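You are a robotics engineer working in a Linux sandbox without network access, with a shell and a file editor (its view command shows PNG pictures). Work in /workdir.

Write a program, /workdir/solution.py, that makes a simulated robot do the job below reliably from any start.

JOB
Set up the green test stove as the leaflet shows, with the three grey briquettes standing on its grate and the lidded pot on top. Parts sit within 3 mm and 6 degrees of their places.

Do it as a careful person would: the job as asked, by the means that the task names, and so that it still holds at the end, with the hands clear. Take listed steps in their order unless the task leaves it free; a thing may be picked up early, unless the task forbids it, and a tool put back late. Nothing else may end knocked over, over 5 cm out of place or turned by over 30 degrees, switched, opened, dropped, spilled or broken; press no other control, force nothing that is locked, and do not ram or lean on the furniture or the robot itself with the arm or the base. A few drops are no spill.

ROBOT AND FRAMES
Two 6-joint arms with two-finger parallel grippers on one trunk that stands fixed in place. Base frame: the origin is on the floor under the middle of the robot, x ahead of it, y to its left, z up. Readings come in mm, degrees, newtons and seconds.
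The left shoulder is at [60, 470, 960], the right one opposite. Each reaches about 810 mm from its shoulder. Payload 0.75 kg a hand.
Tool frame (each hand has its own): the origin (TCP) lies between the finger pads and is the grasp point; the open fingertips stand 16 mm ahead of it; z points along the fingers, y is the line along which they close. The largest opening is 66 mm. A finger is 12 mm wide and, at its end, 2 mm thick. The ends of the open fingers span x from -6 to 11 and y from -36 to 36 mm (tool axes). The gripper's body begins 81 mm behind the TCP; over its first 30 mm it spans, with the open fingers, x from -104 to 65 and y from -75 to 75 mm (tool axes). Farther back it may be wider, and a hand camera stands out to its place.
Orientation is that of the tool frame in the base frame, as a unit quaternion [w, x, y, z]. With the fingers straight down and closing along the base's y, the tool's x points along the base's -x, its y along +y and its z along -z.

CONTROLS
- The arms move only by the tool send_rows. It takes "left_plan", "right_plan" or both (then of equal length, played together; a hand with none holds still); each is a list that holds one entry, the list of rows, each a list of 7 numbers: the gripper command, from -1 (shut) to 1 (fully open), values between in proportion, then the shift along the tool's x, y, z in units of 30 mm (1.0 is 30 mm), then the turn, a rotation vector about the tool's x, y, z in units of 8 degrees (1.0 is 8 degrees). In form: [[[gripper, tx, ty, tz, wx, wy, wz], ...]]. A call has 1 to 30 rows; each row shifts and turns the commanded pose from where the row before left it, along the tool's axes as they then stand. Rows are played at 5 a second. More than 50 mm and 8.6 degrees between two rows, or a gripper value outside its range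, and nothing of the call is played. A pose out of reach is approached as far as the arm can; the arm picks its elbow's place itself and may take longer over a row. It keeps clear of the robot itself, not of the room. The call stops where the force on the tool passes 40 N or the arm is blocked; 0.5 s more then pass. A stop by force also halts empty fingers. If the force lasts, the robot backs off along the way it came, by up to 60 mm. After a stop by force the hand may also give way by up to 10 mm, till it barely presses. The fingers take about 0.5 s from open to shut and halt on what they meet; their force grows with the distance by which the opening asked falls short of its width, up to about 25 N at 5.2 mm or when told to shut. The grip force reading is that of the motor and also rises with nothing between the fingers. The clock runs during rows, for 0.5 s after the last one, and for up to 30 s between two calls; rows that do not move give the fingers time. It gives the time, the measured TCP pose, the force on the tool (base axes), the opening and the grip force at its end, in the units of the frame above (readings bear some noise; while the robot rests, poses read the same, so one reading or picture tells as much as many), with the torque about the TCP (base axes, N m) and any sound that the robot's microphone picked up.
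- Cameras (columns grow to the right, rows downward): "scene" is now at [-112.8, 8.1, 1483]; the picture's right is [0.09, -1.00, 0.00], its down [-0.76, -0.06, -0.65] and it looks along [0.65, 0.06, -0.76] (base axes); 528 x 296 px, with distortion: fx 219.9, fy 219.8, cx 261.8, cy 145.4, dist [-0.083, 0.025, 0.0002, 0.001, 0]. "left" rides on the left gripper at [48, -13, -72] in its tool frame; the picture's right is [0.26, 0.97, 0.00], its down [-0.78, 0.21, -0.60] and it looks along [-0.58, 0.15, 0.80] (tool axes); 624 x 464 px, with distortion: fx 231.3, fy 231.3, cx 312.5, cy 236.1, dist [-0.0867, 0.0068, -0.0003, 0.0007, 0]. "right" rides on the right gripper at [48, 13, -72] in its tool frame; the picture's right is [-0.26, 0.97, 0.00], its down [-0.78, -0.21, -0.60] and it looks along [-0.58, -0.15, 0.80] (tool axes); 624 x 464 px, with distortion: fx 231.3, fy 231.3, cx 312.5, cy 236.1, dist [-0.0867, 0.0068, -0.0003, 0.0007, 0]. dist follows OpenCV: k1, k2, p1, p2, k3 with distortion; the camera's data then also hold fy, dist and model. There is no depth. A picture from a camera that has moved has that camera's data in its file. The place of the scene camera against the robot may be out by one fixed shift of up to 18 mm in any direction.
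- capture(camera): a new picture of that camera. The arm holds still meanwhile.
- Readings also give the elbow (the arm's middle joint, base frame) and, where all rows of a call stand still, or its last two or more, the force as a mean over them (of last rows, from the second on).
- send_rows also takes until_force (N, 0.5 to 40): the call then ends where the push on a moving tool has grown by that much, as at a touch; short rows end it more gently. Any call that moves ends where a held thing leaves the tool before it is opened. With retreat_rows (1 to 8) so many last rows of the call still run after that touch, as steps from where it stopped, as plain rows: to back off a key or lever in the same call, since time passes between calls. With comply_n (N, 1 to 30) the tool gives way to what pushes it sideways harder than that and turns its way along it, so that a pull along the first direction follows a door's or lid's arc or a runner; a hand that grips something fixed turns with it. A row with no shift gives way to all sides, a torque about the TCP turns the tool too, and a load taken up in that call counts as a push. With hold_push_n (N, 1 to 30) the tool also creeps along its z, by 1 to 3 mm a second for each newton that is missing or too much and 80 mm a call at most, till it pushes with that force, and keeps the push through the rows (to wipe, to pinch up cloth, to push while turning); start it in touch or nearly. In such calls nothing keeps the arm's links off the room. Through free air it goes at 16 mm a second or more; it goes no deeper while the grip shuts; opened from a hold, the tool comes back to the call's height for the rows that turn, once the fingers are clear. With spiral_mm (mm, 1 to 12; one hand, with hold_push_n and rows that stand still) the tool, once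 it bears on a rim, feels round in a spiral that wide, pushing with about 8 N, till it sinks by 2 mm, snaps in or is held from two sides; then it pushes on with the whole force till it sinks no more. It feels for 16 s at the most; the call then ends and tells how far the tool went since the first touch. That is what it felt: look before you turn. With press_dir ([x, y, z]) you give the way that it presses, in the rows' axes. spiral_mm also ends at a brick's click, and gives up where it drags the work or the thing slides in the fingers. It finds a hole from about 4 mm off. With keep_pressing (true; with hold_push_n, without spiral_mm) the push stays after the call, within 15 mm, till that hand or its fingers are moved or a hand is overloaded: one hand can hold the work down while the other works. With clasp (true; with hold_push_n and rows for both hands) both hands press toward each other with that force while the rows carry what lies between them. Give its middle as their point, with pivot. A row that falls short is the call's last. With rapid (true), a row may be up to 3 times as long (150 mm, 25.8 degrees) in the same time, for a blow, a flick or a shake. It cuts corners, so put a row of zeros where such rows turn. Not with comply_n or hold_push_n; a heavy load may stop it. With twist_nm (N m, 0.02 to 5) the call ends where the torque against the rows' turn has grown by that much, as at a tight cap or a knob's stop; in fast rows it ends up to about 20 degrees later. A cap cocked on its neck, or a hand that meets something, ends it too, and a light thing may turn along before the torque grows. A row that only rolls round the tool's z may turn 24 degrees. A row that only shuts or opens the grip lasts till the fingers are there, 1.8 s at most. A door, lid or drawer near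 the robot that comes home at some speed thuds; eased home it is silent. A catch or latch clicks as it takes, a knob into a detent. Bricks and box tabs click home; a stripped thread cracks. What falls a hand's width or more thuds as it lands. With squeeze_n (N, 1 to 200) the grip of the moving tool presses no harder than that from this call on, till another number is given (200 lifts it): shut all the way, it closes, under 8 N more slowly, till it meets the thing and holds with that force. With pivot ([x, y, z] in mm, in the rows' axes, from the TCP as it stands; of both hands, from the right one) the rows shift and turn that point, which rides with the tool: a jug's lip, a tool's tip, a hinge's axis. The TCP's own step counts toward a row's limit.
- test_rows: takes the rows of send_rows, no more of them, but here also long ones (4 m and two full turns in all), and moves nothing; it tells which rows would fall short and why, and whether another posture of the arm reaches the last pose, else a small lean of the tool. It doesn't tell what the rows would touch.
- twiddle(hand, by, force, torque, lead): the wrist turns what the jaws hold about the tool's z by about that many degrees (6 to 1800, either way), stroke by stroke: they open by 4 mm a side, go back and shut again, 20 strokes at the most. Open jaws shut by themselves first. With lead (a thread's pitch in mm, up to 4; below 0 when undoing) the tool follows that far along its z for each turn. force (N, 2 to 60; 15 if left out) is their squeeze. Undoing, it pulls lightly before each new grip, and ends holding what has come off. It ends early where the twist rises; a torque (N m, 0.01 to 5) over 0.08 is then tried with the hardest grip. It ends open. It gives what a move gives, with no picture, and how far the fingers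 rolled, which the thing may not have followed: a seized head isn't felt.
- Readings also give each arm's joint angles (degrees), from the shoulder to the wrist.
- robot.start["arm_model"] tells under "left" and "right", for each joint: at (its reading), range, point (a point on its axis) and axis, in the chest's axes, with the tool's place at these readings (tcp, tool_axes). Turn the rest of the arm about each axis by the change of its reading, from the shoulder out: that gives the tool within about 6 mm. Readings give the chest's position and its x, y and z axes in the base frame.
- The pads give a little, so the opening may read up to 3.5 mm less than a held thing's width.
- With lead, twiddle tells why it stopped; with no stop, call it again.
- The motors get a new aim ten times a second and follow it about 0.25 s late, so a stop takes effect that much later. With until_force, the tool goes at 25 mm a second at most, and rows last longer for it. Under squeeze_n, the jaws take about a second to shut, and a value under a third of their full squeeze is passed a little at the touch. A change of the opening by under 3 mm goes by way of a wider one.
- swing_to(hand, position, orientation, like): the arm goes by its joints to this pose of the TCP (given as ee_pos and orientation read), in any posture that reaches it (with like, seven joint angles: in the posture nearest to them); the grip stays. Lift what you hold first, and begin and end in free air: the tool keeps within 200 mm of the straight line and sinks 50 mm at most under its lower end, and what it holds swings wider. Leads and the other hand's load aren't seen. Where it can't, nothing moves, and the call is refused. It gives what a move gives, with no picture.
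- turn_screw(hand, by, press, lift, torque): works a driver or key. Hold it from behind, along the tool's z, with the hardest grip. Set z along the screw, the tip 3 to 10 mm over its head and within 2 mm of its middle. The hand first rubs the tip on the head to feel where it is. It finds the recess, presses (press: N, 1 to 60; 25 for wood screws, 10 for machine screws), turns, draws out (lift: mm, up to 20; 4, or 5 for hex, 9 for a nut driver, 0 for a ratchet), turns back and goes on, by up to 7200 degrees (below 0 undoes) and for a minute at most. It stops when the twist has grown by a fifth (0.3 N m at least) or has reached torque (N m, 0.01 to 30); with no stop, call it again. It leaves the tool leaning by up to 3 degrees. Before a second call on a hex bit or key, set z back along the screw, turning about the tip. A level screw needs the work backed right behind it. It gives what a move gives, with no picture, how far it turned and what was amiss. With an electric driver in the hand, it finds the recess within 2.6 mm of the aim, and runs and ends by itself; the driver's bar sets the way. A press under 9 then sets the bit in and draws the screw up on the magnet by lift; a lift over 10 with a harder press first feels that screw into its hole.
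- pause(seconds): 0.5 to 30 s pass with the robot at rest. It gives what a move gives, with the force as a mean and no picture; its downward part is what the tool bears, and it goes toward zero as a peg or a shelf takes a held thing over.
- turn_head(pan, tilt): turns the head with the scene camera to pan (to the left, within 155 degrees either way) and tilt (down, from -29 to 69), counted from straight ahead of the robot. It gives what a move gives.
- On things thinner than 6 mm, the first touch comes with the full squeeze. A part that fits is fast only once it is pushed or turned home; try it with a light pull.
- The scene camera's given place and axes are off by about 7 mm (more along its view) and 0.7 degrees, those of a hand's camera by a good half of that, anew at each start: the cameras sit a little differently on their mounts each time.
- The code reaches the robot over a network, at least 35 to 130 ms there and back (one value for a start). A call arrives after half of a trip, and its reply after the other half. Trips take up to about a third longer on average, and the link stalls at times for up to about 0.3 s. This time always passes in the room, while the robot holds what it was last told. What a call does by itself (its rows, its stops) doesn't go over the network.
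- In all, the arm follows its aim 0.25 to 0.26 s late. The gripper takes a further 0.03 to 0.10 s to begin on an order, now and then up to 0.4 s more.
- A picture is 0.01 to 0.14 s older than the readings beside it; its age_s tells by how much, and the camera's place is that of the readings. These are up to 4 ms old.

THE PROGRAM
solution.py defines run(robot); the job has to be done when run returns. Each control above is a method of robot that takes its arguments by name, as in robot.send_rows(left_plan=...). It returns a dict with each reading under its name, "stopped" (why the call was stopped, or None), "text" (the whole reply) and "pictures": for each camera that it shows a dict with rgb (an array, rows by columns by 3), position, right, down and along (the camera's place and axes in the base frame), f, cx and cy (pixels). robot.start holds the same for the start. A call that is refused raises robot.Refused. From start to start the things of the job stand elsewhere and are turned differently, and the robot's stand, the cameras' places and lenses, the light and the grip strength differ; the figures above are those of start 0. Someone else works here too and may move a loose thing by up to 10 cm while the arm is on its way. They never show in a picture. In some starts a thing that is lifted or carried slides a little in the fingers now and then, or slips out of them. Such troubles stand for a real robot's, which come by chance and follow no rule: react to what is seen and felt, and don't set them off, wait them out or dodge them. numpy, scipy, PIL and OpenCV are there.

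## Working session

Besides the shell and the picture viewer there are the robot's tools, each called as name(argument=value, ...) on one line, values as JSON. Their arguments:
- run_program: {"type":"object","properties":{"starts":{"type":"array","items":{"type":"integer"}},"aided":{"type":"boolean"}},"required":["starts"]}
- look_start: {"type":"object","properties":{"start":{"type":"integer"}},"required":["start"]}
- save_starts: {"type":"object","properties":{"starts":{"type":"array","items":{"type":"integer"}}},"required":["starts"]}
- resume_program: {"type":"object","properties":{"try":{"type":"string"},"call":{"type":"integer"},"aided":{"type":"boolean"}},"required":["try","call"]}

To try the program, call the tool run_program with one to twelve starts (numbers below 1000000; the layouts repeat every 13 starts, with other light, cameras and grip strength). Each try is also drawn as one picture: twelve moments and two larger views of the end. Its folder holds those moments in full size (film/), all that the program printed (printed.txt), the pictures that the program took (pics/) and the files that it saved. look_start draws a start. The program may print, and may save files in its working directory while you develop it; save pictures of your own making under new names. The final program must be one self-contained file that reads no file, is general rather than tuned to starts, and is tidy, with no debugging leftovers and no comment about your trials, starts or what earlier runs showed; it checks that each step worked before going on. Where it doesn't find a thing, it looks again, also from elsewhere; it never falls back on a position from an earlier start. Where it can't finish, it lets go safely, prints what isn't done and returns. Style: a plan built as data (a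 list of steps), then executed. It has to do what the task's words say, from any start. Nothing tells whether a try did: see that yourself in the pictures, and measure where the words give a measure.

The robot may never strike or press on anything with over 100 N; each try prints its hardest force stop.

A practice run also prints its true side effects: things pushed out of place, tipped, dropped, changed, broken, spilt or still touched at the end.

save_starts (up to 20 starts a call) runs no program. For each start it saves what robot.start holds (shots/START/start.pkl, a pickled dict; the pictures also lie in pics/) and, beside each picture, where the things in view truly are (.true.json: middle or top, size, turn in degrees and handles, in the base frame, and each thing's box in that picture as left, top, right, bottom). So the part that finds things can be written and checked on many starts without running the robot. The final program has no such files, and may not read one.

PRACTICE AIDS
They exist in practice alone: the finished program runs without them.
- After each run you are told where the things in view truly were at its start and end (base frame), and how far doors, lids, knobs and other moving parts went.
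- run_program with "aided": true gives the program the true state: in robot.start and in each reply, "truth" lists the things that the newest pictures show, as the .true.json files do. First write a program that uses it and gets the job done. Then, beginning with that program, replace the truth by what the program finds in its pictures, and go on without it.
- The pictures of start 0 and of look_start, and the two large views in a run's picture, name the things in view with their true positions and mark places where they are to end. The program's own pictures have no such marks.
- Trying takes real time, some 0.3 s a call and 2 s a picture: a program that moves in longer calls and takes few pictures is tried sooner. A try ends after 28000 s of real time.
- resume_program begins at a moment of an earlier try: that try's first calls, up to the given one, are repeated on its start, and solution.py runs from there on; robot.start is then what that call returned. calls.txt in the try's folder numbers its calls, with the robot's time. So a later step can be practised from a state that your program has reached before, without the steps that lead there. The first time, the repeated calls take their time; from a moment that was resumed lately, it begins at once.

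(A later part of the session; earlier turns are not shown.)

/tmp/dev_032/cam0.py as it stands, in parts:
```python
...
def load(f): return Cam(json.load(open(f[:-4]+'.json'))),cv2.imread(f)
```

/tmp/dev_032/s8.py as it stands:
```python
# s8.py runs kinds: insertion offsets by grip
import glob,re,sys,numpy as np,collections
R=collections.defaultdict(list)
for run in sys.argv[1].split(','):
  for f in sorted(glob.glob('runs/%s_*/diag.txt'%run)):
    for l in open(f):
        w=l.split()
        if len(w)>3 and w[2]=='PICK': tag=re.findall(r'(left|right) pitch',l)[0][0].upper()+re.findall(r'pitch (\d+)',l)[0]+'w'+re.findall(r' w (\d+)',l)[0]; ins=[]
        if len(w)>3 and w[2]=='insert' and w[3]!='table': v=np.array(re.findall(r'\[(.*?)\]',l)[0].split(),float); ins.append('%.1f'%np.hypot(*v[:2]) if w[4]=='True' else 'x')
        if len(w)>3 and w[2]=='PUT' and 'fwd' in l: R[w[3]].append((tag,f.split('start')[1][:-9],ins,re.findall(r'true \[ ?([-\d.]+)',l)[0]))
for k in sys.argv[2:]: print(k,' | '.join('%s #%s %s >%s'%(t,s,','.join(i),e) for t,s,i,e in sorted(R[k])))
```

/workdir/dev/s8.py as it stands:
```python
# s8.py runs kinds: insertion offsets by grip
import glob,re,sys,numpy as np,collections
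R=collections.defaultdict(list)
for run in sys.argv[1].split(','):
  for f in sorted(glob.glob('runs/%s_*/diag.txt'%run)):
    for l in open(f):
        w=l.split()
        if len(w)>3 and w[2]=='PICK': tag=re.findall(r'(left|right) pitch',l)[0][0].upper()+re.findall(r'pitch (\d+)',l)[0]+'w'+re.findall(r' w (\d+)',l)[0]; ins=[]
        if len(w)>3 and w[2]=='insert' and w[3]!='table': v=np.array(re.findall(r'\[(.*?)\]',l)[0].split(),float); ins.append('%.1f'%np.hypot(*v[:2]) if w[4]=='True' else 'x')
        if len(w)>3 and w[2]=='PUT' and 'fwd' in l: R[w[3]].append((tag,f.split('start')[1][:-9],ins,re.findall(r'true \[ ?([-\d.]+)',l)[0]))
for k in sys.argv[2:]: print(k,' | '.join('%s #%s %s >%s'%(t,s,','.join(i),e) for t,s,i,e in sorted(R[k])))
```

```bash
cd /workdir; for s in 55 64 57; do echo == $s; awk '/STEP set the pot on/{f=1} f' runs/032_start$s/diag.txt | cut -c1-170 | grep -v "jaws\|weight"; done; ls runs/032_start55
```

```text
== 55
 470  890 STEP set the pot on the rests
 470  890 PICK pot [578.8 282.  750.2] left pitch 0 w 2 cost 0.8 to goal
 474  897   look left st51 ri65 po76 re58
 476  900   look left st54 po85
 482  908   look left st78 po87
 484  912   look left st44! ri76 PO85 re59 | slid [ 0.2 -0.5  0.7  0.5  0.  -0.8] tilt 0.6 true 1
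 486  917   look left st74 ri76 PO85 re85 re94 | slid [ 0.2 -0.6  0.7  0.5  0.  -0.8] tilt 0.3 true 0 off [ 0.4 -0.3 48.8]
 488  920   look left st77 ri77 PO85 re95 re98 | slid [ 0.2 -0.6  0.7  0.5  0.  -0.8] tilt 0.3 true 0 off [ 1.1 -1.1 11.5]
 493  927     aim [ 0. -0.  2.] at [ 0.1 -1.4  0.3] q [22. 80.]
 494  929     aim [ 0.  -0.  -2.5] at [ 1.9 -0.   0.2] q [22. 80.]
 495  929   look left st78 ri66 PO82 re74 re95 | slid [-0.  -0.1  0.   0.  -0.   0. ] tilt 1.1 true 1 off [3.  0.3 0.8]
 495  929   insert pot True [3.  0.3 0.8]
 497  932   look left st71 ri81 PO87 re80 re92 | slid [ 0.1 -0.5  0.5  0.4 -0.1  0.2] tilt 0.3 true 0 off [ 0.5  1.5 10.5]
 500  937     aim [-1.5 -0.1  2. ] at [-1.8 -0.2  0.9] q [22. 80.]
 501  939     aim [-1.5 -0.1 -2.5] at [0.9 0.9 0.6] q [22. 80.]
 502  939   look left st74 ri87 PO85 re75 re91 | slid [ 0.1 -0.5  0.5  0.4 -0.1  0.2] tilt 0.6 true 1 off [1.2 1.1 0.4]
 502  939   insert pot True [1.2 1.1 0.4]
 505  943   look left st61 ri79 PO87 re80 re94 | slid [ 0.1 -0.5  0.5  0.4 -0.1  0.2] tilt 0.4 true 1 off [-1.5 -0.6  9.3]
 510  950     aim [-2.1 -0.7  2. ] at [-1.3 -0.5  1.6] q [22. 80.]
 511  952     aim [-2.1 -0.7 -2.5] at [-0.3  0.9  0.5] q [22. 80.]
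 512  952   look left st67 ri87 PO84 re75 re95 | slid [ 0.1 -0.5  0.5  0.4 -0.1  0.2] tilt 0.5 true 1 off [0.  0.8 0.5]
 512  952   insert pot True [0.  0.8 0.5]
 516  958   look left st98 ri69 li100 po74 re66 re97
 516  958 PUT pot [1.7 0.1 0.6] true [ 2.2 -0.8  0. ] tilt 0 fwd/left bel [-0.5  1.6] true [0.6 2.2]
 516  958 STEP put the lid on the pot
 516  958 PICK lid [610.3 -98.5 749.9] right pitch 50 w 22 cost 5.5 to goal
 521  975   look right li88
 523  977   look right li93
 529  985   look right li87
 531  989   look right LI87 | slid [ 0. -0. -0.  0. -0. -0.] tilt 0.2 true 0
 533  994   look right LI72 po87 | slid [ 0.  -0.   0.1 -0.   0.   0. ] tilt 0.5 true 0 off [-0.1  1.  45. ]
 536  998   look right LI65 po78 | slid [-0.  -0.   0.1  0.   0.   0. ] tilt 0.2 true 0 off [ 0.6 -0.3 18.5]
 541 1006     aim [0. 0. 8.] at [0.4 0.2 7.2] q [33. 66.]
 542 1008     aim [ 0. -0.  1.] at [-0.5  1.   0.8] q [34. 66.]
 543 1010     aim [ 0.  -0.  -2.5] at [-0.4  2.4  0.6] q [34. 67.]
 544 1010   look right LI70 po79 | slid [ 0.3 -0.1 -0.2  0.2  0.8  0.1] tilt 0.2 true 0 off [-0.2  1.7  0.4]
 544 1010   insert lid True [-0.2  1.7  0.4]
 548 1015   look right li88 po100
 548 1015 PUT lid [1.5 0.2 0.1] true [1.4 1.  0. ] tilt 0 fwd/left bel [ 1.3 -0.8] true [ 1.4 -0.4]
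 550 1024 END 1537 s real, 132 s cpu
== 64
 452  843 STEP set the pot on the rests
 452  843 PICK pot [690.7 199.  750.4] left pitch 35 w 2 cost 31.2 to [380. -15. 750.]
 456  855   look left le82 po88
 458  858   look left le83 po96
 465  868   unsure pot 90
 465  868   look left le63 po94
 467  872   look left le70 PO90 | slid [-0.3 -0.3 -0.3  0.6 -0.1 -0.5] tilt 2.2 true 3
 469  880   look left PO79 re50 | slid [-0.3 -0.3 -0.3  0.6 -0.1 -0.5] tilt 0.2 true 1 off [-0.7  2.3 85.5]
 471  882   look left PO76 re52 | slid [-0.3 -0.3 -0.3  0.6 -0.1 -0.5] tilt 0.2 true 1 off [ 0.2  0.7 43.7]
 473  885   look left PO75 re63 | slid [-0.3 -0.3 -0.3  0.6 -0.1 -0.5] tilt 0.5 true 1 off [ 1.9  0.1 13.7]
 478  892     aim [-0.  0.  2.] at [1.8 0.6 1.2] q [55. 59.]
 479  894     aim [-0.   0.  -2.5] at [ 1.3  0.1 -0.4] q [55. 59.]
 480  894   look left PO86 re63 | slid [-0.3 -0.7 -0.7  0.3 -0.  -1.9] tilt 0.7 true 1 off [ 0.7  0.3 -0.3]
 480  894   insert table True [ 0.7  0.3 -0.3]
 484  899   sure pot 90
 484  899   look left st61 ri89 li59 po88 re80
 484  899 PUT pot [1.  0.2 0.2] 
 484  899   again
 484  899 PICK pot [380.6 -14.2 750.2] left pitch 10 w 2 cost 2.4 to goal
 489  911   look left st61 pa81 li79 po83
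 491  914   look left st70 pa85 li81 po85
 495  919   look left pa84 po83
 497  923   look left st81 li89 PO80 | slid [-0.1 -0.3  0.5  0.5 -0.   0.1] tilt 0.8 true 1
 499  928   look left st50 ri94 pa95 PO81 re53 | slid [-0.1 -0.3  0.5  0.5 -0.   0.1] tilt 0.2 true 0 off [-0.5  1.9 44.1]
 501  931   look left st60 ri85 pa89 PO83 re61 | slid [-0.1 -0.3  0.5  0.5 -0.   0.1] tilt 0.1 true 0 off [ 1.2  1.6 11. ]
 503  935     aim [ 0. -0.  2.] at [ 1.6 -0.4  0.7] q [34. 61.]
 504  936     aim [ 0.  -0.  -2.5] at [ 2.5  0.3 -0.1] q [34. 61.]
 505  936   look left st50 ri85 pa100 PO89 re41! | slid [-0.2  0.3 -0.1 -0.2  0.2  0.3] tilt 1.0 true 1 off [3.4 1.2 0.1]
 505  936   insert pot True [3.4 1.2 0.1]
 508  942   look left st50 ri85 pa95 PO85 re58 | slid [ 0.1 -0.2  0.5  0.4  0.2  0. ] tilt 0.9 true 1 off [-2.2  0.2  9.9]
 513  950     aim [-1.7 -0.6  2. ] at [-0.3 -0.6 -0.6] q [33. 62.]
 514  952     aim [-1.7 -0.6 -2.5] at [ 2.5  0.5 -0.6] q [33. 62.]
 515  952   look left st46 ri82 pa100 PO86 re30! | slid [-0.1  0.3 -0.1 -0.3  0.4  0.2] tilt 1.3 true 1 off [3.5 1.6 0.2]
 515  952   insert pot True [3.5 1.6 0.2]
 518  956   look left st55 ri70 pa94 PO86 re61 | slid [ 0.1 -0.2  0.5  0.4  0.3  0.1] tilt 0.9 true 1 off [-2.6 -1.1 12.1]
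 523  964     aim [-3.5 -1.4  2. ] at [-4.8 -0.6  2. ] q [33. 63.]
 524  966     aim [-3.5 -1.4 -2.5] at [-1.  -0.6 -0.6] q [33. 63.]
 525  966   look left st45! ri73 pa83 PO86 re40! | slid [ 0.2  0.2 -0.  -0.1  0.5  0.1] tilt 0.8 true 1 off [-0.4  0.5  0.3]
 525  966   insert pot True [-0.4  0.5  0.3]
 529  972   look left st66 ri80 pa100 po85 re53
 529  972 PUT pot [0.4 0.3 0.1] true [ 0.  -0.8  1. ] tilt 0 fwd/left bel [-0.4 -0.1] true [0. 0.]
 529  972 STEP put the lid on the pot
 529  972 PICK lid [ 662.3 -185.5  749.7] right pitch 40 w 22 cost 9.3 to [375. -90. 750.]
 534  988   look right li87
 536  990   look right li93
 541  996   look right li90
 543 1000   look right LI91 | slid [-0. -0.  0.  0. -0.  0.] tilt 0.2 true 0
 545 1007   look right st59 ri67 pa69 LI93 po71 re65 | slid [-0.2  0.6 -1.8 -0.7 -1.   1.1] tilt 1.7 true 2 off [-1.3 -4.5 85.4]
 547 1010   look right st59 pa57 LI92 re76 | slid [-0.2  0.6 -1.7 -0.7 -1.   1.1] tilt 0.5 true 1 off [-0.7 -2.5 46.3]
 549 1012   look right st63 pa48 LI94 | slid [-0.2  0.6 -1.7 -0.7 -1.   1.1] tilt 0.5 true 1 off [-1.2 -2.6 15.8]
 552 1017     aim [-0.  0.  2.] at [ 0.2 -0.6  2.2] q [52. 69.]
 553 1019     aim [-0.   0.  -2.5] at [ 0.2  0.8 -0.1] q [52. 69.]
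 554 1019   look right st49 pa54 LI93 | slid [-0.2  0.6 -1.7 -0.7 -1.   1.1] tilt 0.1 true 0 off [-1.  -0.1 -0.2]
 554 1019   insert table True [-1.  -0.1 -0.2]
 558 1023   look right st68 pa56 li90 re70
 558 1023 PUT lid [1.2 0.1 0. ] 
 558 1023   again
 558 1023 PICK lid [373.8 -90.  750.1] left pitch 30 w 22 cost 1.9 to goal
 565 1045   look left st50 pa88 li90
 567 1047   look left li93
 574 1055   look left li95
 576 1059   look left st64 pa86 LI92 | slid [-0.  0. -0. -0.  0. -0.] tilt 0.3 true 0
 578 1064   look left LI89 po80 | slid [ 0.  0. -0. -0.  0. -0.] tilt 0.1 true 0 off [ 0.2  1.3 44.5]
 581 1067   look left LI83 po43! | slid [ 0.  0. -0. -0.  0.  0.] tilt 0.3 true 1 off [ 1.2 -0.7 12.2]
 586 1075     aim [-0.  0.  8.] at [-0.4  0.2  6.9] q [25. 73.]
 587 1076     aim [-0.  0.  1.] at [0.  0.  1.6] q [25. 73.]
 588 1078     aim [ 0.  -0.  -2.5] at [ 0.8  0.1 -0.1] q [25. 73.]
 589 1078   look left LI77 po33! | slid [ 0.  0. -0. -0.  0.  0.] tilt 0.5 true 1 off [ 0.9  0.6 -0.5]
 589 1078   insert lid True [ 0.9  0.6 -0.5]
 593 1084   look left li91
 593 1084 PUT lid [ 1.  -0.1  0.3] true [2. 1. 0.] tilt 0 fwd/left bel [ 0.9 -0.1] true [1.4 1.4]
 594 1090 END 1548 s real, 139 s cpu
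== 57
 446  810 STEP set the pot on the rests
 446  810 PICK pot [624.2 283.9 750.8] left pitch 10 w 2 cost 6.0 to goal
 451  822   look left st44! ri88 po84 re64
 453  825   look left st59 po84
 457  830   look left st71 po85
 459  834   look left st56 ri74 PO85 re61 | slid [ 0.1 -0.5  0.5  0.5 -0.  -0. ] tilt 0.6 true 1
 462  843   look left st62 le87 ri93 PO87 gr14! br32! br22! re65 | slid [ 0.1 -0.5  0.5  0.5 -0.  -0. ] tilt 0.8 true 1 off [-1.5 -0.6 43.2]
 464  846   look left st56 le68 ri90 PO91 br33! re68 | slid [ 0.1 -0.5  0.5  0.5 -0.  -0. ] tilt 0.2 true 0 off [ 0.5 -0.5 11.4]
 467  852     aim [ 0. -0.  2.] at [ 0.7 -0.3  0.4] q [36. 57.]
 468  853     aim [ 0.  -0.  -2.5] at [ 1.2  0.2 -0.9] q [35. 58.]
 469  853   look left st56 le66 ri83 PO88 br38! re63 | slid [-0.   0.3 -0.5 -0.4  0.1  0. ] tilt 1.1 true 1 off [ 2.9 -0.9 -0.1]
 469  853   insert pot True [ 2.9 -0.9 -0.1]
 471  856   look left st53 le69 ri88 PO93 br32! re67 | slid [ 0.1 -0.5  0.4  0.6  0.1  0.1] tilt 0.5 true 0 off [-0.  -0.3 11.1]
 474  862     aim [-1.4  0.5  2. ] at [-0.7  0.6  2.5] q [35. 58.]
 475  864     aim [-1.4  0.5 -2.5] at [-0.9  0.9 -1. ] q [35. 59.]
 476  864   look left st52 le63 ri77 PO87 br45! re61 | slid [-0.1 -0.   0.   0.   0.  -0. ] tilt 0.6 true 1 off [ 0.4 -0.5 -0.6]
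 476  864   insert pot True [ 0.4 -0.5 -0.6]
 480  869   look left st65 le86 ri83 po87 re80
 480  869 PUT pot [ 0.5 -0.   0.1] true [ 1.  -0.8  0. ] tilt 0 fwd/left bel [-0.2  0.5] true [0.2 1. ]
 480  869 STEP put the lid on the pot
 480  869 PICK lid [ 639.  -257.9  749.7] right pitch 50 w 22 cost 7.1 to goal
 486  888 TRUTH charcoal briquette [844.0, -495.0, 872.0] 85.0 tilt 0
 486  888   look right li98
 488  891   look right li88
 493  896   look right li94
 495  900   look right LI93 | slid [ 0. -0.  0. -0.  0. -0.] tilt 0.3 true 0
 497  907   look right LI95 | slid [ 0.1 -0.  -1.6  1.8 -2.1  1.6] tilt 2.2 true 2 off [-0.4 -1.6 48.1]
 499  910   look right LI88 | slid [ 0.1 -0.  -1.6  1.8 -2.1  1.6] tilt 0.3 true 0 off [-0.7  0.2 18.6]
 501  913     aim [0. 0. 8.] at [-0.8  0.1  9.3] q [42. 49.]
 502  914     aim [0. 0. 1.] at [-0.6  2.2  3.8] q [42. 50.]
 503  916     aim [ 0.   0.  -2.5] at [-0.8  2.4  2.8] q [42. 51.]
 504  916   look right LI91 po83 | slid [-0.8  0.1 -0.8 -0.2 -4.6  0. ] tilt 3.6 true 4 off [-2.3  3.5  4.3]
 504  916   insert lid False [-2.3  3.5  4.3]
 507  921   look right LI94 | slid [-0.8  0.1 -0.8 -0.2 -4.6  0. ] tilt 0.5 true 1 off [-0.7  1.  18.7]
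 509  924     aim [0.7 0.7 8. ] at [0.1 1.8 7.8] q [44. 45.]
 510  926     aim [0.7 0.7 1. ] at [0.1 1.1 0.1] q [44. 46.]
 511  928     aim [ 0.7  0.7 -2.5] at [0.1 1.6 0.4] q [44. 46.]
 512  928   look right LI86 po62 | slid [-0.8  0.1 -0.8 -0.2 -4.6  0. ] tilt 0.8 true 0 off [-0.8  1.1  1.4]
 512  928   insert lid True [-0.8  1.1  1.4]
 516  932   look right li88
 516  932 PUT lid [0.7 1.3 0.1] true [0. 1. 0.] tilt 0 fwd/left bel [0.1 0.7] true [0. 0.]
 518  940 END 1442 s real, 133 s cpu
calls.txt
diag.txt
film
film.png
log.pkl
pics
printed.txt
solution.py
```

```bash
cd /workdir; python3 dev/s2.py 032; python3 dev/s2.py 028; python3 dev/s8.py 032 briquette | tr '|' '\n' | awk '{print $1,$(NF-1),$NF}' | tr '\n' '|'
```

```text
pan 12 true mean [-1.8  0.5] sd [1.4 0.9] true-bel mean [-1.8  0.5] sd [0.5 0.3] max 6.4
grate 11 true mean [ 0.3 -0.3] sd [0.8 0.7] true-bel mean [ 0.2 -0.2] sd [0.5 0.3] max 1.4
briquette 32 true mean [-0.2  0.2] sd [1.1 1. ] true-bel mean [0.1 0.2] sd [0.8 0.4] max 2.9
ring 10 true mean [0.1 0.3] sd [0.7 0.8] true-bel mean [0.2 0.2] sd [0.3 0.5] max 1.4
rest 28 true mean [ 0.1 -0.2] sd [0.9 0.7] true-bel mean [-0.2  0.1] sd [0.5 0.8] max 1.9
pot 9 true mean [0.5 0.2] sd [0.8 1. ] true-bel mean [0.3 0.3] sd [0.6 0.6] max 2.3
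lid 9 true mean [ 0.4 -0.1] sd [0.9 1.1] true-bel mean [-0.1  0.1] sd [0.5 1. ] max 2.2
pan 12 true mean [-1.6  0.6] sd [0.5 0.8] true-bel mean [-1.8  0.4] sd [0.5 0.4] max 3.2
grate 12 true mean [ 0.1 -0.4] sd [0.9 0.6] true-bel mean [ 0.3 -0.1] sd [0.4 0.5] max 1.4
briquette 39 true mean [0.2 0.1] sd [1.4 0.8] true-bel mean [0.3 0.2] sd [0.9 0.5] max 4.7
ring 11 true mean [0.7 0.3] sd [0.7 0.5] true-bel mean [0.4 0.2] sd [0.4 0.4] max 1.4
rest 32 true mean [ 0.1 -0.3] sd [0.9 0.5] true-bel mean [-0.2  0.2] sd [0.7 0.8] max 1.7
pot 10 true mean [ 0.4 -0.8] sd [1.1 1.1] true-bel mean [-0.2  0.1] sd [0.6 0.4] max 3.1
lid 10 true mean [ 0.6 -0.4] sd [0.5 1. ] true-bel mean [-0.3 -0.2] sd [0.6 0.6] max 2.0
briquette 0.4 >1.|L0w35 0.7 >1.1|L10w35 0.6 >1.|L10w35 1.0 >1.8|L10w35 0.6 >0.3|L10w35 1.7,0.3 >1.|L10w35 2.1,1.4,0.8 >2.1|L10w35 1.4,1.1,0.5 >1.2|L10w35 0.9 >2.|L10w35 1.8,1.3,0.4 >1.|L10w35 1.0 >0.8|L10w35 1.7,1.8,1.0 >2.1|L10w35 0.3 >1.2|L10w35 0.4 >1.|L10w35 1.7,1.1 >2.2|L20w35 2.6,2.3,1.8,0.4 >2.|L20w35 0.9 >2.|L30w35 1.1 >0.8|L40w35 0.4 >1.|R30w35 0.4 >1.2|R40w35 0.4 >0.8|R40w35 1.4,0.2 >1.2|R40w35 2.2,0.8 >2.3|R40w35 1.2,1.2,1.0 >1.3|R40w35 1.9,1.2,1.5,2.3,0.4 >0.8|R40w35 1.0 >1.4|R40w35 1.7,1.1 >1.4|R40w35 2.0,1.2,0.2 >0.3|R40w35 1.2,1.2,0.1 >1.7|R50w35 2.5,1.7,0.9 >1.2|R50w35 0.4 >0.3|R50w35 0.2 >2.9|
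```

```bash
cd /workdir; awk '/STEP set the fire ring/{f=1} /STEP set the first pot/{f=0} f' runs/032_start56/diag.txt | cut -c1-150 | sed -E 's/STOPPED stopped //' | head -130
```

```text
 276  509 STEP set the fire ring on the keys
 276  509 PICK ring [ 548.7 -153.8  750.5] right pitch 45 w 10 cost 33.2 to goal
 280  524   jaws 25 -> 25.1
 281  524   look right st91 ri90 pa50 li89 po93 gr82 br82 br77 br74
 283  527   look right st94 ri93 li80 po91 gr86 br94 br67 br74
 289  537   jaws 0 -> 8.7
 290  537   look right st89 ri85 li74 br91
 291  541   weight ring 12.2
 292  541   look right RI87 li90 | slid [ 0.3 -0.6  0.7  0.5 -0.1 -0.1] tilt 0.9 true 1
 294  547   look right RI77 li100 po86 | slid [ 0.3 -0.6  0.7  0.5 -0.1 -0.1] tilt 0.6 true 1 off [ 1.6  0.7 77.2]
 296  550   look right RI81 li100 po83 | slid [ 0.8 -0.9  0.6  0.5  0.1 -0.5] tilt 0.8 true 1 off [ 2.   1.5 43.4]
 301  557   look right RI81 po92 | slid [ 0.8 -0.9  0.6  0.5  0.1 -0.5] tilt 0.4 true 1 off [ 0.2  1.8 19.9]
 303  561     aim [-0.  0.  7.] at [1.7 1.3 7.5] q [44. 65.]
 304  562     aim [-0.  0.  1.] at [1.1 2.1 6.7] q [44. 65.]
 304  562   insert ring False [1.1 2.1 6.7]
 307  567 in row 3 (right hand): the force on the tool passed its limit at 40 [101, 65]
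 307  567 TROUBLE the right arm stopped in row 3 (right hand): the force on the tool passed its limit at 40 N (the readings are from after the stop); 
 311  570   look right RI85 li94 po94 | slid [ 1.1 -1.1  0.5  0.6  0.5 -0.7] tilt 0.8 true 1 off [ 1.1 -0.7 12.9]
 316  577     aim [0.7 0.7 7. ] at [ 0.6  0.9 10.4] q [43. 66.]
 317  579     aim [0.7 0.7 1. ] at [0.1 0.7 5.1] q [44. 66.]
 317  579   insert ring False [0.1 0.7 5.1]
 321  585 in row 4 (right hand): the force on the tool passed its limit at 40 [101, 66]
 321  585 TROUBLE the right arm stopped in row 4 (right hand): the force on the tool passed its limit at 40 N (the readings are from after the stop); 
 323  587 in row 3 (right hand): the force on the tool passed its limit at 40 [101, 66]
 323  587 TROUBLE the right arm stopped in row 3 (right hand): the force on the tool passed its limit at 40 N (the readings are from after the stop); 
 325  589 in row 3 (right hand): the force on the tool passed its limit at 40 [101, 66]
 325  589 TROUBLE the right arm stopped in row 3 (right hand): the force on the tool passed its limit at 40 N (the readings are from after the stop); 
 329  593   look right RI86 li100 | slid [ 1.  -1.1  0.5  0.6  0.5 -0.7] tilt 0.5 true 1 off [-0.7 -1.9 11.6]
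 330  595 in row 3 (right hand): the force on the tool passed its limit at 40 [101, 66]
 330  595 TROUBLE the right arm stopped in row 3 (right hand): the force on the tool passed its limit at 40 N (the readings are from after the stop); 
 336  602     aim [-0.7 -0.7  7. ] at [ 1.5 -0.5 14.4] q [43. 66.]
 336  602   insert ring False [ 1.5 -0.5 14.4]
 339  606   look right st76 RI83 po88 | slid [ 1.  -1.1  0.5  0.6  0.5 -0.7] tilt 0.3 true 0 off [-1.1 -0.3 18. ]
 344  613     aim [-0.  0.  7.] at [-1.2  2.3 14. ] q [43. 66.]
 344  613   insert ring False [-1.2  2.3 14. ]
 347  616   look right RI79 po96 | slid [ 1.  -1.1  0.5  0.6  0.5 -0.7] tilt 0.2 true 1 off [ 1.5  2.4 18. ]
 352  623     aim [1.4 1.4 7. ] at [ 2.7  1.4 10.8] q [44. 66.]
 352  623   insert ring False [ 2.7  1.4 10.8]
 353  625 TROUBLE the ring does not go in
 353  625   again
 354  626 in row 6 (right hand): the force on the tool passed its limit at 40 [101, 61]
 354  626 TROUBLE the right arm stopped in row 6 (right hand): the force on the tool passed its limit at 40 N (the readings are from after the stop); 
 356  628 in row 5 (right hand): the force on the tool passed its limit at 40 [101, 60]
 356  628 TROUBLE the right arm stopped in row 5 (right hand): the force on the tool passed its limit at 40 N (the readings are from after the stop); 
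 358  630 in row 4 (right hand): the force on the tool passed its limit at 40 [101, 60]
 358  630 TROUBLE the right arm stopped in row 4 (right hand): the force on the tool passed its limit at 40 N (the readings are from after the stop); 
 360  633 in row 5 (right hand): the force on the tool passed its limit at 40 [101, 60]
 360  633 TROUBLE the right arm stopped in row 5 (right hand): the force on the tool passed its limit at 40 N (the readings are from after the stop); 
 360  633   again
 360  633 REGAIN stove [514.8  53.6 750.3]
 362  635 in row 6 (right hand): the force on the tool passed its limit at 40 [101, 54]
 362  635 TROUBLE the right arm stopped in row 6 (right hand): the force on the tool passed its limit at 40 N (the readings are from after the stop); 
 364  637 in row 4 (right hand): the force on the tool passed its limit at 40 [101, 53]
 364  637 TROUBLE the right arm stopped in row 4 (right hand): the force on the tool passed its limit at 40 N (the readings are from after the stop); 
 366  640 in row 5 (right hand): the force on the tool passed its limit at 40 [101, 47]
 366  640 TROUBLE the right arm stopped in row 5 (right hand): the force on the tool passed its limit at 40 N (the readings are from after the stop); 
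 368  642 in row 5 (right hand): the force on the tool passed its limit at 40 [101, 46]
 368  642 TROUBLE the right arm stopped in row 5 (right hand): the force on the tool passed its limit at 40 N (the readings are from after the stop); 
 368  642   again
 368  642 REGAIN stove [514.8  53.6 750.3]
 370  644 in row 4 (right hand): the force on the tool passed its limit at 40 [101, 46]
 370  644 TROUBLE the right arm stopped in row 4 (right hand): the force on the tool passed its limit at 40 N (the readings are from after the stop); 
 372  646 in row 4 (right hand): the force on the tool passed its limit at 40 [101, 48]
 372  646 TROUBLE the right arm stopped in row 4 (right hand): the force on the tool passed its limit at 40 N (the readings are from after the stop); 
 374  648 in row 3 (right hand): the force on the tool passed its limit at 40 [101, 48]
 374  648 TROUBLE the right arm stopped in row 3 (right hand): the force on the tool passed its limit at 40 N (the readings are from after the stop); 
 376  650 in row 3 (right hand): the force on the tool passed its limit at 40 [101, 48]
 376  650 TROUBLE the right arm stopped in row 3 (right hand): the force on the tool passed its limit at 40 N (the readings are from after the stop); 
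 376  650   again
 376  650 REGAIN stove [514.8  53.6 750.3]
 378  652 in row 3 (right hand): the force on the tool passed its limit at 40 [101, 50]
 378  652 TROUBLE the right arm stopped in row 3 (right hand): the force on the tool passed its limit at 40 N (the readings are from after the stop); 
 380  654 in row 3 (right hand): the force on the tool passed its limit at 40 [101, 51]
 380  654 TROUBLE the right arm stopped in row 3 (right hand): the force on the tool passed its limit at 40 N (the readings are from after the stop); 
 382  656 in row 4 (right hand): the force on the tool passed its limit at 40 [101, 52]
 382  656 TROUBLE the right arm stopped in row 4 (right hand): the force on the tool passed its limit at 40 N (the readings are from after the stop); 
 384  658 in row 4 (right hand): the force on the tool passed its limit at 40 [101, 54]
 384  658 TROUBLE the right arm stopped in row 4 (right hand): the force on the tool passed its limit at 40 N (the readings are from after the stop); 
 384  658   again
 384  658 REGAIN stove [514.8  53.6 750.3]
 386  660 in row 4 (right hand): the force on the tool passed its limit at 40 [101, 55]
 386  660 TROUBLE the right arm stopped in row 4 (right hand): the force on the tool passed its limit at 40 N (the readings are from after the stop); 
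 388  662 in row 3 (right hand): the force on the tool passed its limit at 40 [101, 57]
 388  662 TROUBLE the right arm stopped in row 3 (right hand): the force on the tool passed its limit at 40 N (the readings are from after the stop); 
 393  672 TRUTH grey test briquette [488.0, 71.0, 839.0] -132.0 tilt 0
 393  672   look scene st93 le84 pa73 li96 po91 br96 re95 re86 re89
 396  684   jaws 66 -> 65.7
 397  684   look left st90 le100 pa100 po94 gr57 br45 br75 br90 re81
 401  699   look right st82 RI11! pa61 br62 | slid [-0.  0.  0.  0.  0.  0.] tilt 0.8 true 13 off [-2.7  1.7 87.8]
 403  702   look right st89 RI9! pa58 | slid [-0.  0.  0.  0.  0.  0.] tilt 0.3 true 13 off [-2.1  1.2 46.7]
 408  709   look right st94 RI10! | slid [-0.  0.  0.  0.  0.  0.] tilt 0.3 true 10 off [-0.3  1.2 20.4]
 413  718     aim [ 0. -0.  2.] at [ 1.9  1.7 10.1] q [ 33. 100.]
 413  718   insert table False [ 1.9  1.7 10.1]
 415  720   jaws 20 -> 19.8
 417  723 TRUTH clay fire ring [377.0, -309.0, 788.0] 150.0 tilt 0
 417  723   look right st85 ri91 pa45! re74
 417  723 PUT ring [2.4 0.1 0.1] 
 417  723   again
 417  723 PICK ring [ 395.1 -307.6  750.1] right pitch 0 w 10 cost 33.4 to [385. -90. 750.]
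 420  732   jaws 25 -> 24.7
 421  732   look right ri92 li97
 423  734   look right ri87 li94 re99
 430  744   jaws 0 -> 8.7
 431  744   look right st95 ri85 re93
 432  747   weight ring 16.3
 433  747   look right RI89 re100 | slid [ 0.  -0.5  0.9  0.5 -0.   0.1] tilt 0.6 true 1
 435  754   look right RI86 | slid [ 0.  -0.5  0.9  0.5 -0.   0.1] tilt 0.2 true 1 off [-0.3 -0.6 85.8]
 437  756   look right RI85 | slid [ 0.  -0.5  0.9  0.5 -0.   0.1] tilt 0.2 true 1 off [-1.1  0.5 45. ]
 439  759   look right RI82 | slid [ 0.  -0.5  0.9  0.5 -0.   0.1] tilt 0.3 true 1 off [-1.4 -0.  13.5]
 441  762     aim [ 0. -0.  2.] at [ 1.4 -0.4  1.3] q [28. 99.]
 442  764     aim [ 0.  -0.  -2.5] at [ 2.7 -0.8  1.1] q [28. 99.]
 443  764   look right RI90 | slid [ 0.3 -0.7  1.3  0.8  0.2 -0.4] tilt 0.5 true 0 off [ 2.1 -1.   0.8]
 443  764   insert table True [ 2.1 -1.   0.8]
 445  766   jaws 20 -> 19.8
 447  769   look right st70 ri88 pa79
 447  769 PUT ring [2.  0.4 0.3] 
 447  769   again
 447  769 PICK ring [386.6 -88.8 750.4] left pitch 40 w 10 cost 25.2 to goal
 452  788   jaws 25 -> 25.8
 453  788   look left st88 ri89 pa88 li86 po86 gr72 br70 br80 br82
 455  791   look left st83 ri89 pa91 li88 gr89 br41! br57
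 465  807   jaws 0 -> 9.5
 466  807   look left st84 ri86 pa85 li93 br63 br59
 467  810 in row 9 (left hand): the held thing left the tool; the commanded p [81, 102]
 467  810 TROUBLE the ring slipped out
 467  810   again
 470  813   jaws 22 -> 22.0
 470  813 REGAIN ring [387.  -94.8 750. ]
 470  813 FORGET ring [387.  -94.8 750. ] 0.86 79
 473  819   jaws 66 -> 65.7
```

```bash
cd /workdir; awk '/STEP set the fire ring/{f=1} f' runs/032_start60/diag.txt | grep -v "TROUBLE the .* arm stopped\|jaws\|weight" | cut -c1-150 | sed -E 's/STOPPED stopped //; s/the force on the tool passed its limit at//; s/slid \[[^]]*\]//' | awk '/STEP set the first pot/{g=1} /STEP set the pot on/{g=0} !g' | head -120
```

```text
 396  720 STEP set the fire ring on the keys
 396  720 PICK ring [520.6 -32.6 750.5] left pitch 50 w 10 cost 42.2 to goal
 400  727   look left ri90 li93
 402  729   look left ri88
 407  736   look left ri70
 408  739 in row 9 (left hand):  40  [73, 101]
 410  741 in row 4 (left hand):  40  [73, 101]
 412  743 in row 6 (left hand):  40  [73, 101]
 414  745 in row 4 (left hand):  40  [73, 101]
 417  748   again
 418  750 PICK ring [515.8 -21.  750.6] left pitch 45 w 10 cost 40.9 to goal
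 422  758   look left st84 ri93 li98 po83 gr46 br48 br78
 424  761   look left st91 ri85 li86 po82 gr75 br48 br72
 429  768   unsure ring 146
 429  768   look left st86 ri57 pa78 po95 br66
 430  771 in row 9 (left hand):  40  [69, 101]
 432  773 in row 4 (left hand):  40  [69, 101]
 434  775 in row 4 (left hand):  40  [70, 101]
 436  777 in row 4 (left hand):  40  [70, 101]
 439  780   again
 446  798   sure ring 145
 446  798   look right st84 ri88 pa89 li93 br92 re74 re78 re77
 446  798 PICK ring [511.4 -16.  750.9] left pitch 50 w 10 cost 39.3 to goal
 451  814   look left ri86 li94
 453  817   look left ri93
 459  824   look left ri72
 460  828 in row 11 (left hand):  40 [79, 102]
 462  830 in row 4 (left hand):  40  [79, 102]
 464  832 in row 4 (left hand):  40  [78, 102]
 466  834 in row 4 (left hand):  40  [79, 102]
 466  834   again
 468  836 in row 5 (left hand):  40  [80, 102]
 470  838 in row 5 (left hand):  40  [81, 102]
 472  840 in row 4 (left hand):  40  [82, 102]
 474  842 in row 4 (left hand):  40  [82, 102]
 474  842   again
 477  850   look left RI8! li87 |  tilt 0.6 true 8 off [ 1.  -3.7 78.8]
 477  850 TROUBLE the ring is not where it was
 477  850   again
 480  861   look left st92 le69 RI66 po81 br86 br87 |  tilt 8.6 true 9 off [13.5  0.4 83.4]
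 482  864   look left st88 le68 RI63 po89 gr70 br78 |  tilt 0.2 true 1 off [ 0.8  0.3 45. ]
 484  866   look left st86 le59 RI69 po88 gr58 br77 |  tilt 0.3 true 1 off [ 0.4  0.4 16.7]
 485  869     aim [-0. -0.  2.] at [-0.2 -0.1  2.2] q [ 32. 102.]
 486  871     aim [-0.  -0.  -2.5] at [ 0.9 -0.4  0.8] q [ 32. 102.]
 487  871   look left st89 le61 RI73 po79 br80 |  tilt 0.4 true 0 off [-1.   0.2  2.2]
 487  871   insert table True [-1.   0.2  2.2]
 491  876   look left st88 le75 ri89 po78 gr55 br63 re58 br85
 491  876 PUT ring [0.6 1.1 1.6] 
 491  876   again
 491  876 PICK ring [379.4 299.9 751.1] left pitch 0 w 10 cost 6.4 to goal
 495  886   look left st93 le79 ri93 pa75 gr76 br82 br83 re72 br77
 497  888   look left st87 le63 ri90 pa70 gr88 br84 br86 re65 br85
 504  898   look left st97 ri93 gr83 br83 re66
 506  902   look left le100 RI94 br86 re86 re78 |  tilt 0.8 true 1
 508  908   look left st79 RI94 po77 gr69 br80 br77 re93 re81 |  tilt 0.4 true 0 off [ 0.4 -1.  80.7]
 510  910   look left st82 RI92 po94 gr95 br75 br76 re93 re80 br100 |  tilt 0.2 true 0 off [-0.4 -0.1 44.4]
 512  913   look left st66 RI81 gr59 br72 br56 re95 re79 br95 |  tilt 0.2 true 0 off [ 0.5 -0.4 15.4]
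 513  915     aim [0. 0. 7.] at [1.  0.3 7.3] q [30. 81.]
 514  916     aim [0. 0. 1.] at [1.  0.4 1.6] q [30. 82.]
 515  918     aim [ 0.   0.  -3.5] at [1.4 0.4 0.8] q [30. 82.]
 516  918   look left st59 RI85 gr10! br26! br34! re99 re80 br85 |  tilt 0.2 true 0 off [ 0.8 -0.7  0.9]
 516  918   insert ring True [ 0.8 -0.7  0.9]
 520  923   look left st58 ri93 li89 po71 gr31! br48 br25! re95 re79 br76
 520  923 PUT ring [0.5 0.3 0.3] true [ 1.4 -0.5  0. ] tilt 0 fwd/left bel [0.4 0.3] true [0.2 1.4]
 617 1087 STEP set the pot on the rests
 617 1087 PICK pot [744.4 260.8 749.6] left pitch 35 w 30 cost 10.7 to goal
 622 1100   look left po75
 624 1102   look left po70
 631 1110   look left po67
 633 1114   look left PO73 |  tilt 0.2 true 0
 635 1119   look left st65 ri85 pa95 PO86 gr71 br34! br31! re78 re62 br96 |  tilt 1.4 true 0 off [ 2.2 -4.1 45.9]
 637 1123   look left st51 ri66 pa86 PO84 gr0! br28! re70 re55 br63 |  tilt 0.2 true 1 off [ 0.1 -0.4 11. ]
 638 1126     aim [0. 0. 2.] at [0.1 0.5 1.2] q [  6. 109.]
 639 1128     aim [ 0.   0.  -2.5] at [ 1.6 -1.1  0.3] q [  6. 110.]
 640 1128   look left st57 ri64 pa90 PO85 gr14! re74 re53 br56 |  tilt 0.6 true 1 off [ 1.4 -1.6  1. ]
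 640 1128   insert pot True [ 1.4 -1.6  1. ]
 643 1132   look left st45! ri65 pa91 PO83 gr27! br16! re76 re56 br62 |  tilt 0.4 true 1 off [-0.4 -0.3  9.4]
 643 1132 TROUBLE the stove is not where it was
 643 1132   again
 644 1135 REGAIN stove [505.8 163.1 749.8]
 648 1144   look scene st85 le76 ri86 pa75 li94 re85 re91
 651 1153   look right st69 ri83 pa82 li84 br80 br40! re74 re95 re72 br58
 656 1169   look left st48 ri85 pa95 PO68 gr62 br31! br31! re77 re68 br99 |  tilt 2.0 true 5 off [-3.5 -2.1 45.7]
 656 1169 TROUBLE the stove is not where it was
 656 1169   again
 657 1172 REGAIN stove [505.9 163.1 749.8]
 661 1181   look scene st86 le76 ri86 pa83 li95 br42! re80 re83
 664 1190   look right st62 ri81 pa84 li83 br75 br33! re67 re95 re67 br45
 669 1206   look left st61 ri79 PO67 gr69 br35! br44! re76 re61 br95 |  tilt 2.0 true 8 off [-3.4 -1.8 42.9]
 671 1210   look left st58 ri74 PO71 gr48 br36! re67 re53 br58 |  tilt 0.4 true 6 off [ 0.1  0.8 12.1]
 676 1218     aim [0. 0. 2.] at [2.3 1.2 8.7] q [  5. 111.]
 676 1218   insert pot False [2.3 1.2 8.7]
 678 1220   look left st56 ri77 PO72 gr21! br27! br14! re66 re55 br63 |  tilt 1.1 true 5 off [ 0.8 -2.3 12.3]
 681 1226     aim [0. 0. 2.] at [0.7 0.6 7.6] q [  5. 113.]
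 681 1226   insert pot False [0.7 0.6 7.6]
 683 1227   look left st62 ri75 PO92 gr0! br22! br19! re65 re56 br61 |  tilt 1.9 true 4 off [ 0.8 -1.1  9.6]
 688 1235     aim [0. 0. 2.] at [0.4 0.7 4.3] q [  4. 115.]
 689 1237     aim [ 0.   0.  -2.5] at [2.2 0.3 3.5] q [  4. 115.]
 690 1237   look left st68 ri69 PO80 br44! re68 re56 br61 |  tilt 0.8 true 1 off [ 1.7 -0.2  3.9]
 690 1237   insert pot False [ 1.7 -0.2  3.9]
 692 1240   look left st61 ri82 PO77 gr16! br28! br9! re67 re53 br67 |  tilt 0.2 true 1 off [ 0.5 -0.7 13. ]
 696 1247     aim [0. 0. 2.] at [1.4 1.4 3.6] q [  5. 114.]
 697 1249     aim [ 0.   0.  -2.5] at [1.9 1.8 2.9] q [  5. 115.]
 698 1249   look left st59 ri71 PO75 gr12! br37! re71 re57 br54 |  tilt 0.6 true 1 off [1.8 1.5 3.2]
 698 1249   insert pot True [1.8 1.5 3.2]
 700 1252   look left st62 ri74 PO78 gr6! br30! br10! re68 re52 br60 |  tilt 0.0 true 1 off [ 0.   0.6 11.2]
 705 1260     aim [-0.9 -0.7  2. ] at [-1.4 -1.   3.2] q [  4. 115.]
 706 1262     aim [-0.9 -0.7 -2.5] at [ 0.6 -1.9  2.6] q [  4. 115.]
 707 1262   look left st57 ri68 PO77 br38! re69 re57 br65 |  tilt 0.7 true 1 off [ 0.5 -2.3  3.2]
 707 1262   insert pot True [ 0.5 -2.3  3.2]
 708 1265 TROUBLE the pot does not go in
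 708 1265   again
 709 1267 REGAIN stove [505.8 163.  749.8]
 713 1276   look scene st83 le76 ri86 pa80 li94 re81 re89
 716 1285   look right st70 ri85 pa88 li82 br81 br48 re65 re95 re72 br50
 721 1302   look left st68 le83 ri89 PO66 re96 re97 |  tilt 0.6 true 5 off [-1.4  2.9 86.3]
 723 1306   look left st71 le78 PO60 |  tilt 0.2 true 4 off [ 0.7  0.1 46.4]
 725 1308   look left st68 le82 PO57 |  tilt 0.5 true 4 off [ 0.9 -0.5 18.6]
 730 1316     aim [-0. -0.  2.] at [ 1.  -1.9  5.9] q [ 34. 105.]
 730 1316   insert table False [ 1.  -1.9  5.9]
```

```bash
cd /workdir; cat dev/build.py; ls dev; cat dev/x_self.py | head -30; sed -n 405,410p runs/032_start60/calls.txt | cut -c1-300
```

```text
import sys,glob
src=''.join(open(f).read() for f in sorted(glob.glob('/workdir/dev/p[0-9]_*.py')))
if len(sys.argv)>1: src+=open('/workdir/dev/tail.py').read().replace('__CONF__','dict(%s)'%sys.argv[1])
open('/workdir/solution.py','w').write(src); compile(src,'s','exec'); print(src.count('\n'),'lines')
b1.py
base0.py
build.py
cam0.py
e1.py
e2.py
e3.py
e4.py
e5.py
e6.py
e7.py
e8.py
ed.py
f1.py
f2.py
f3.py
f4.py
g1.py
g2.py
g3.py
g4.py
g5.py
k1.py
k2.py
k3.py
k4.py
k5.py
k6.py
k7.py
kin.pkl
kin.py
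kin_007_start0.pkl
kin_007_start1.pkl
kin_007_start3.pkl
layouts.pkl
models_dev.py
mont.py
old_p3.py
p1_geom.py
p2_parts.py
p3_vision.py
p4_kin.py
p5_arm.py
p6_world.py
p7_clear.py
p8_job.py
s1.py
s2.py
s3.py
s4.py
s5.py
s6.py
s7.py
s8.py
shape.py
show.py
sum.py
t1.py
t10.py
t11.py
t12.py
t2.py
t3.py
t4.py
t5.py
t6.py
t7.py
t8.py
t9.py
tail.py
vis.py
x_fric.py
x_lift.py
x_self.py

def run(robot):
    TAP['r'] = r = Tap(robot); TAP['saves'] = {}
    job = Job(r); job.clear_view()
    out = []
    for arm in job.world.arms:
        s = 1 if arm.side == 'left' else -1
        arm.follow(arm.arc(arm.solve(pose((420, s * 100, 1050), pointing(0, 10)))))
        def test(T):
            rows, at = [], arm.aim
            for U in (shifted(T, (430 - T[0, 3], 0, 0)), T):
                w = gap(at, U); R = at[:3, :3].T; at = U
                rows.append([0, *(R @ w[:3] / 30).tolist(), *(R @ w[3:] / 8).tolist()])
            return robot.test_rows(**{arm.side + '_plan': [rows]})['text']
        for name, R in (('q0', pointing(0, 0)), ('q30', pointing(0, 30)), ('s0', pointing(-90 * s, 0)), ('s30', pointing(-45 * s, 30)), ('p0', pointing(-150 * s, 0)))[:5 if s > 0 else 2]:
            for y in (250, 170, 90, 0, -100):
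                for z in (770, 850, 950):
                    lo, hi, why = 100, 420, ''
                    while hi - lo > 6:
                        x = (lo + hi) / 2; t = test(pose((x, s * y, z), R))
                        if 'short' not in t: hi = x
                        else: lo = x; why = t
                    out.append((arm.side, name, y, z, hi, why, pose((hi, s * y, z), R)))
        arm.follow(arm.arc(joints(arm.side, PARK[arm.side])))
    pickle.dump(out, open('self.pkl', 'wb'))
405 734.4 s send_rows
406 735.8 s send_rows
407 735.8 s capture
408 738.8 s send_rows
409 739.6 s swing_to
410 740.8 s send_rows
```

```bash
cd /workdir; cat dev/x_fric.py; cat dev/x_lift.py; ls runs/029_start47 runs/02[4-7]_* -d; ls runs/029_start47
```

```text
def run(robot):
    import pickle
    job = Job(robot); job.clear_view(); out = []
    for arm in job.world.arms[::-1]:
        s = 1 if arm.side == 'right' else -1
        for q2, q3 in ((5, 95), (25, 75), (45, 50), (58, 36))[::1 if s > 0 else 3]:
            q = np.array([55. * s, q2, q3, 0, 25, 0])
            try: arm.follow(arm.arc(q), False)
            except Trouble as t: print(arm.side, q2, t); continue
            arm.lean = np.zeros(6); base = joints(arm.side, arm.command(q))
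            for j, step in ((1, 0.6), (2, 0.35)):
                for k in (1, 2, 3, 4, 5, 4, 3, 2, 1, 0, -1, -2, -3, -4, -5, -4, -3, -2, -1, 0):
                    c = base + np.eye(6)[j] * k * step; T = links(arm.side, c)[-1]
                    if arm.aim is None: arm.sync()
                    w = gap(arm.aim, T); R = arm.aim[:3, :3].T; arm.aim = T
                    r = robot.send_rows(**{arm.side + '_plan': [[[1, *(R @ w[:3] / 30).tolist(), *(R @ w[3:] / 8).tolist()]]]}); arm.note(r)
                    if r['stopped']: arm.aim = None
                    out.append((arm.side, q, j, c, arm.q, r[arm.side + '_force'], r['stopped']))
        arm.follow(arm.arc(joints(arm.side, PARK[arm.side])))
    pickle.dump(out, open('log.pkl', 'wb'))

def run(robot):
    TAP['r'] = r = Tap(robot); TAP['saves'] = {}
    sn = {s[0]: s for s in pickle.load(open('/workdir/runs/028_start47/log.pkl', 'rb'))[0]}
    w = thaw(sn[315][3]); arm = w.arms[0]; ring = w.of_kind('ring')[0]
    arm.load, arm.hold, arm.width, arm.awkward, ring.held = ring, inv(arm.camera()) @ ring.T, arm.opening, False, True
    home = arm.tool(); h = np.radians(arm.q[0]); u = np.array([np.cos(h), np.sin(h), 0]); out = open('x.txt', 'w')
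    def go(tag, d2, d3):
        q = arm.q + (0, d2, d3, 0, 0, 0); T = pose(arm.frames(q)[4][:3, 3] + WRIST * home[:3, 2], home[:3, :3]); s = ''
        try: arm.lead(arm.q, arm.line(T, 14))
        except Trouble as t: s = 'STOP'
        F = np.array(r.last['left_force'])
        print(tag, d2, d3, 'z %.0f' % (arm.tool()[2, 3] - home[2, 3]), arm.q[1:3], 'rad %.0f tan %.0f z %.0f' % (F @ u, F @ np.cross((0, 0, 1), u), F[2]), s, file=out, flush=True)
    print(arm.q, file=out)
    for d in ((-3, -1), (-4, -1), (0.7, 5), (-5, -0.7), (-3, 0), (-2, 2), (-2, 2), (2, -2), (2, -2), (1, 2), (-5, -0.7), (0.7, 8), (-6, -0.7), (-3, 4), (0.7, 8), (-6, -0.7), (-3, 4), (-3, 4)):
        go('', *d)
runs/024_start34
runs/025_start31
runs/026_start31
runs/027_start31
runs/029_start47
calls.txt
film
film.png
pics
printed.txt
solution.py
x.txt
```

```bash
cd /workdir; cat runs/029_start47/x.txt; ls runs/024_start34; python3 - <<'E'
import pickle,numpy as np
np.set_printoptions(precision=1,suppress=True,linewidth=200)
try:
  o=pickle.load(open('runs/024_start34/log.pkl','rb'))
  import itertools
  for k,g in itertools.groupby(o,key=lambda e:(e[0],tuple(e[1]),e[2])):
    g=list(g); h=np.radians(k[1][0]); u=np.array([np.cos(h),np.sin(h),0])
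    print(k[0],k[1][1:3],k[2],' '.join('%.0f/%.0f'%(np.dot(e[5],u),e[5][2]) for e in g[::2]))
except Exception as e: print(e)
E
```

```text
[-49.8  50.4  68.1 -39.2  23.7  59.2]
 -3 -1 z 2 [50.4 66.8] rad 6 tan 1 z -0 STOP
 -4 -1 z 3 [50.3 66.1] rad 9 tan 0 z 2 STOP
 0.7 5 z -0 [49.8 70.5] rad 18 tan 1 z 2 
 -5 -0.7 z 0 [49.1 70.4] rad 1 tan 2 z 1 STOP
 -3 0 z 0 [48.9 70.4] rad 6 tan 1 z 0 STOP
 -2 2 z 1 [48.1 72.1] rad -2 tan 0 z 0 STOP
 -2 2 z 1 [47.3 73.7] rad -2 tan -0 z 0 STOP
 2 -2 z 2 [48.6 71.7] rad -12 tan -0 z -1 
 2 -2 z 1 [49.9 69.6] rad -7 tan -1 z -3 
 1 2 z 0 [49.6 71. ] rad 18 tan 1 z -1 
 -5 -0.7 z 1 [49.  70.4] rad 7 tan -1 z 1 STOP
 0.7 8 z 1 [46.9 77.2] rad 16 tan -1 z 8 
 -6 -0.7 z 2 [45.8 76.8] rad 5 tan -0 z 1 STOP
 -3 4 z 3 [43.7 80.8] rad 13 tan -0 z -11 
 0.7 8 z 2 [41.7 87.9] rad 12 tan -1 z 7 
 -6 -0.7 z 46 [35.7 87.3] rad -4 tan -1 z -6 
 -3 4 z 52 [32.7 91.4] rad 7 tan -2 z -8 
 -3 4 z 59 [29.8 95.1] rad 11 tan -2 z -7 
calls.txt
film
film.png
pics
printed.txt
solution.py
[Errno 2] No such file or directory: 'runs/024_start34/log.pkl'
```

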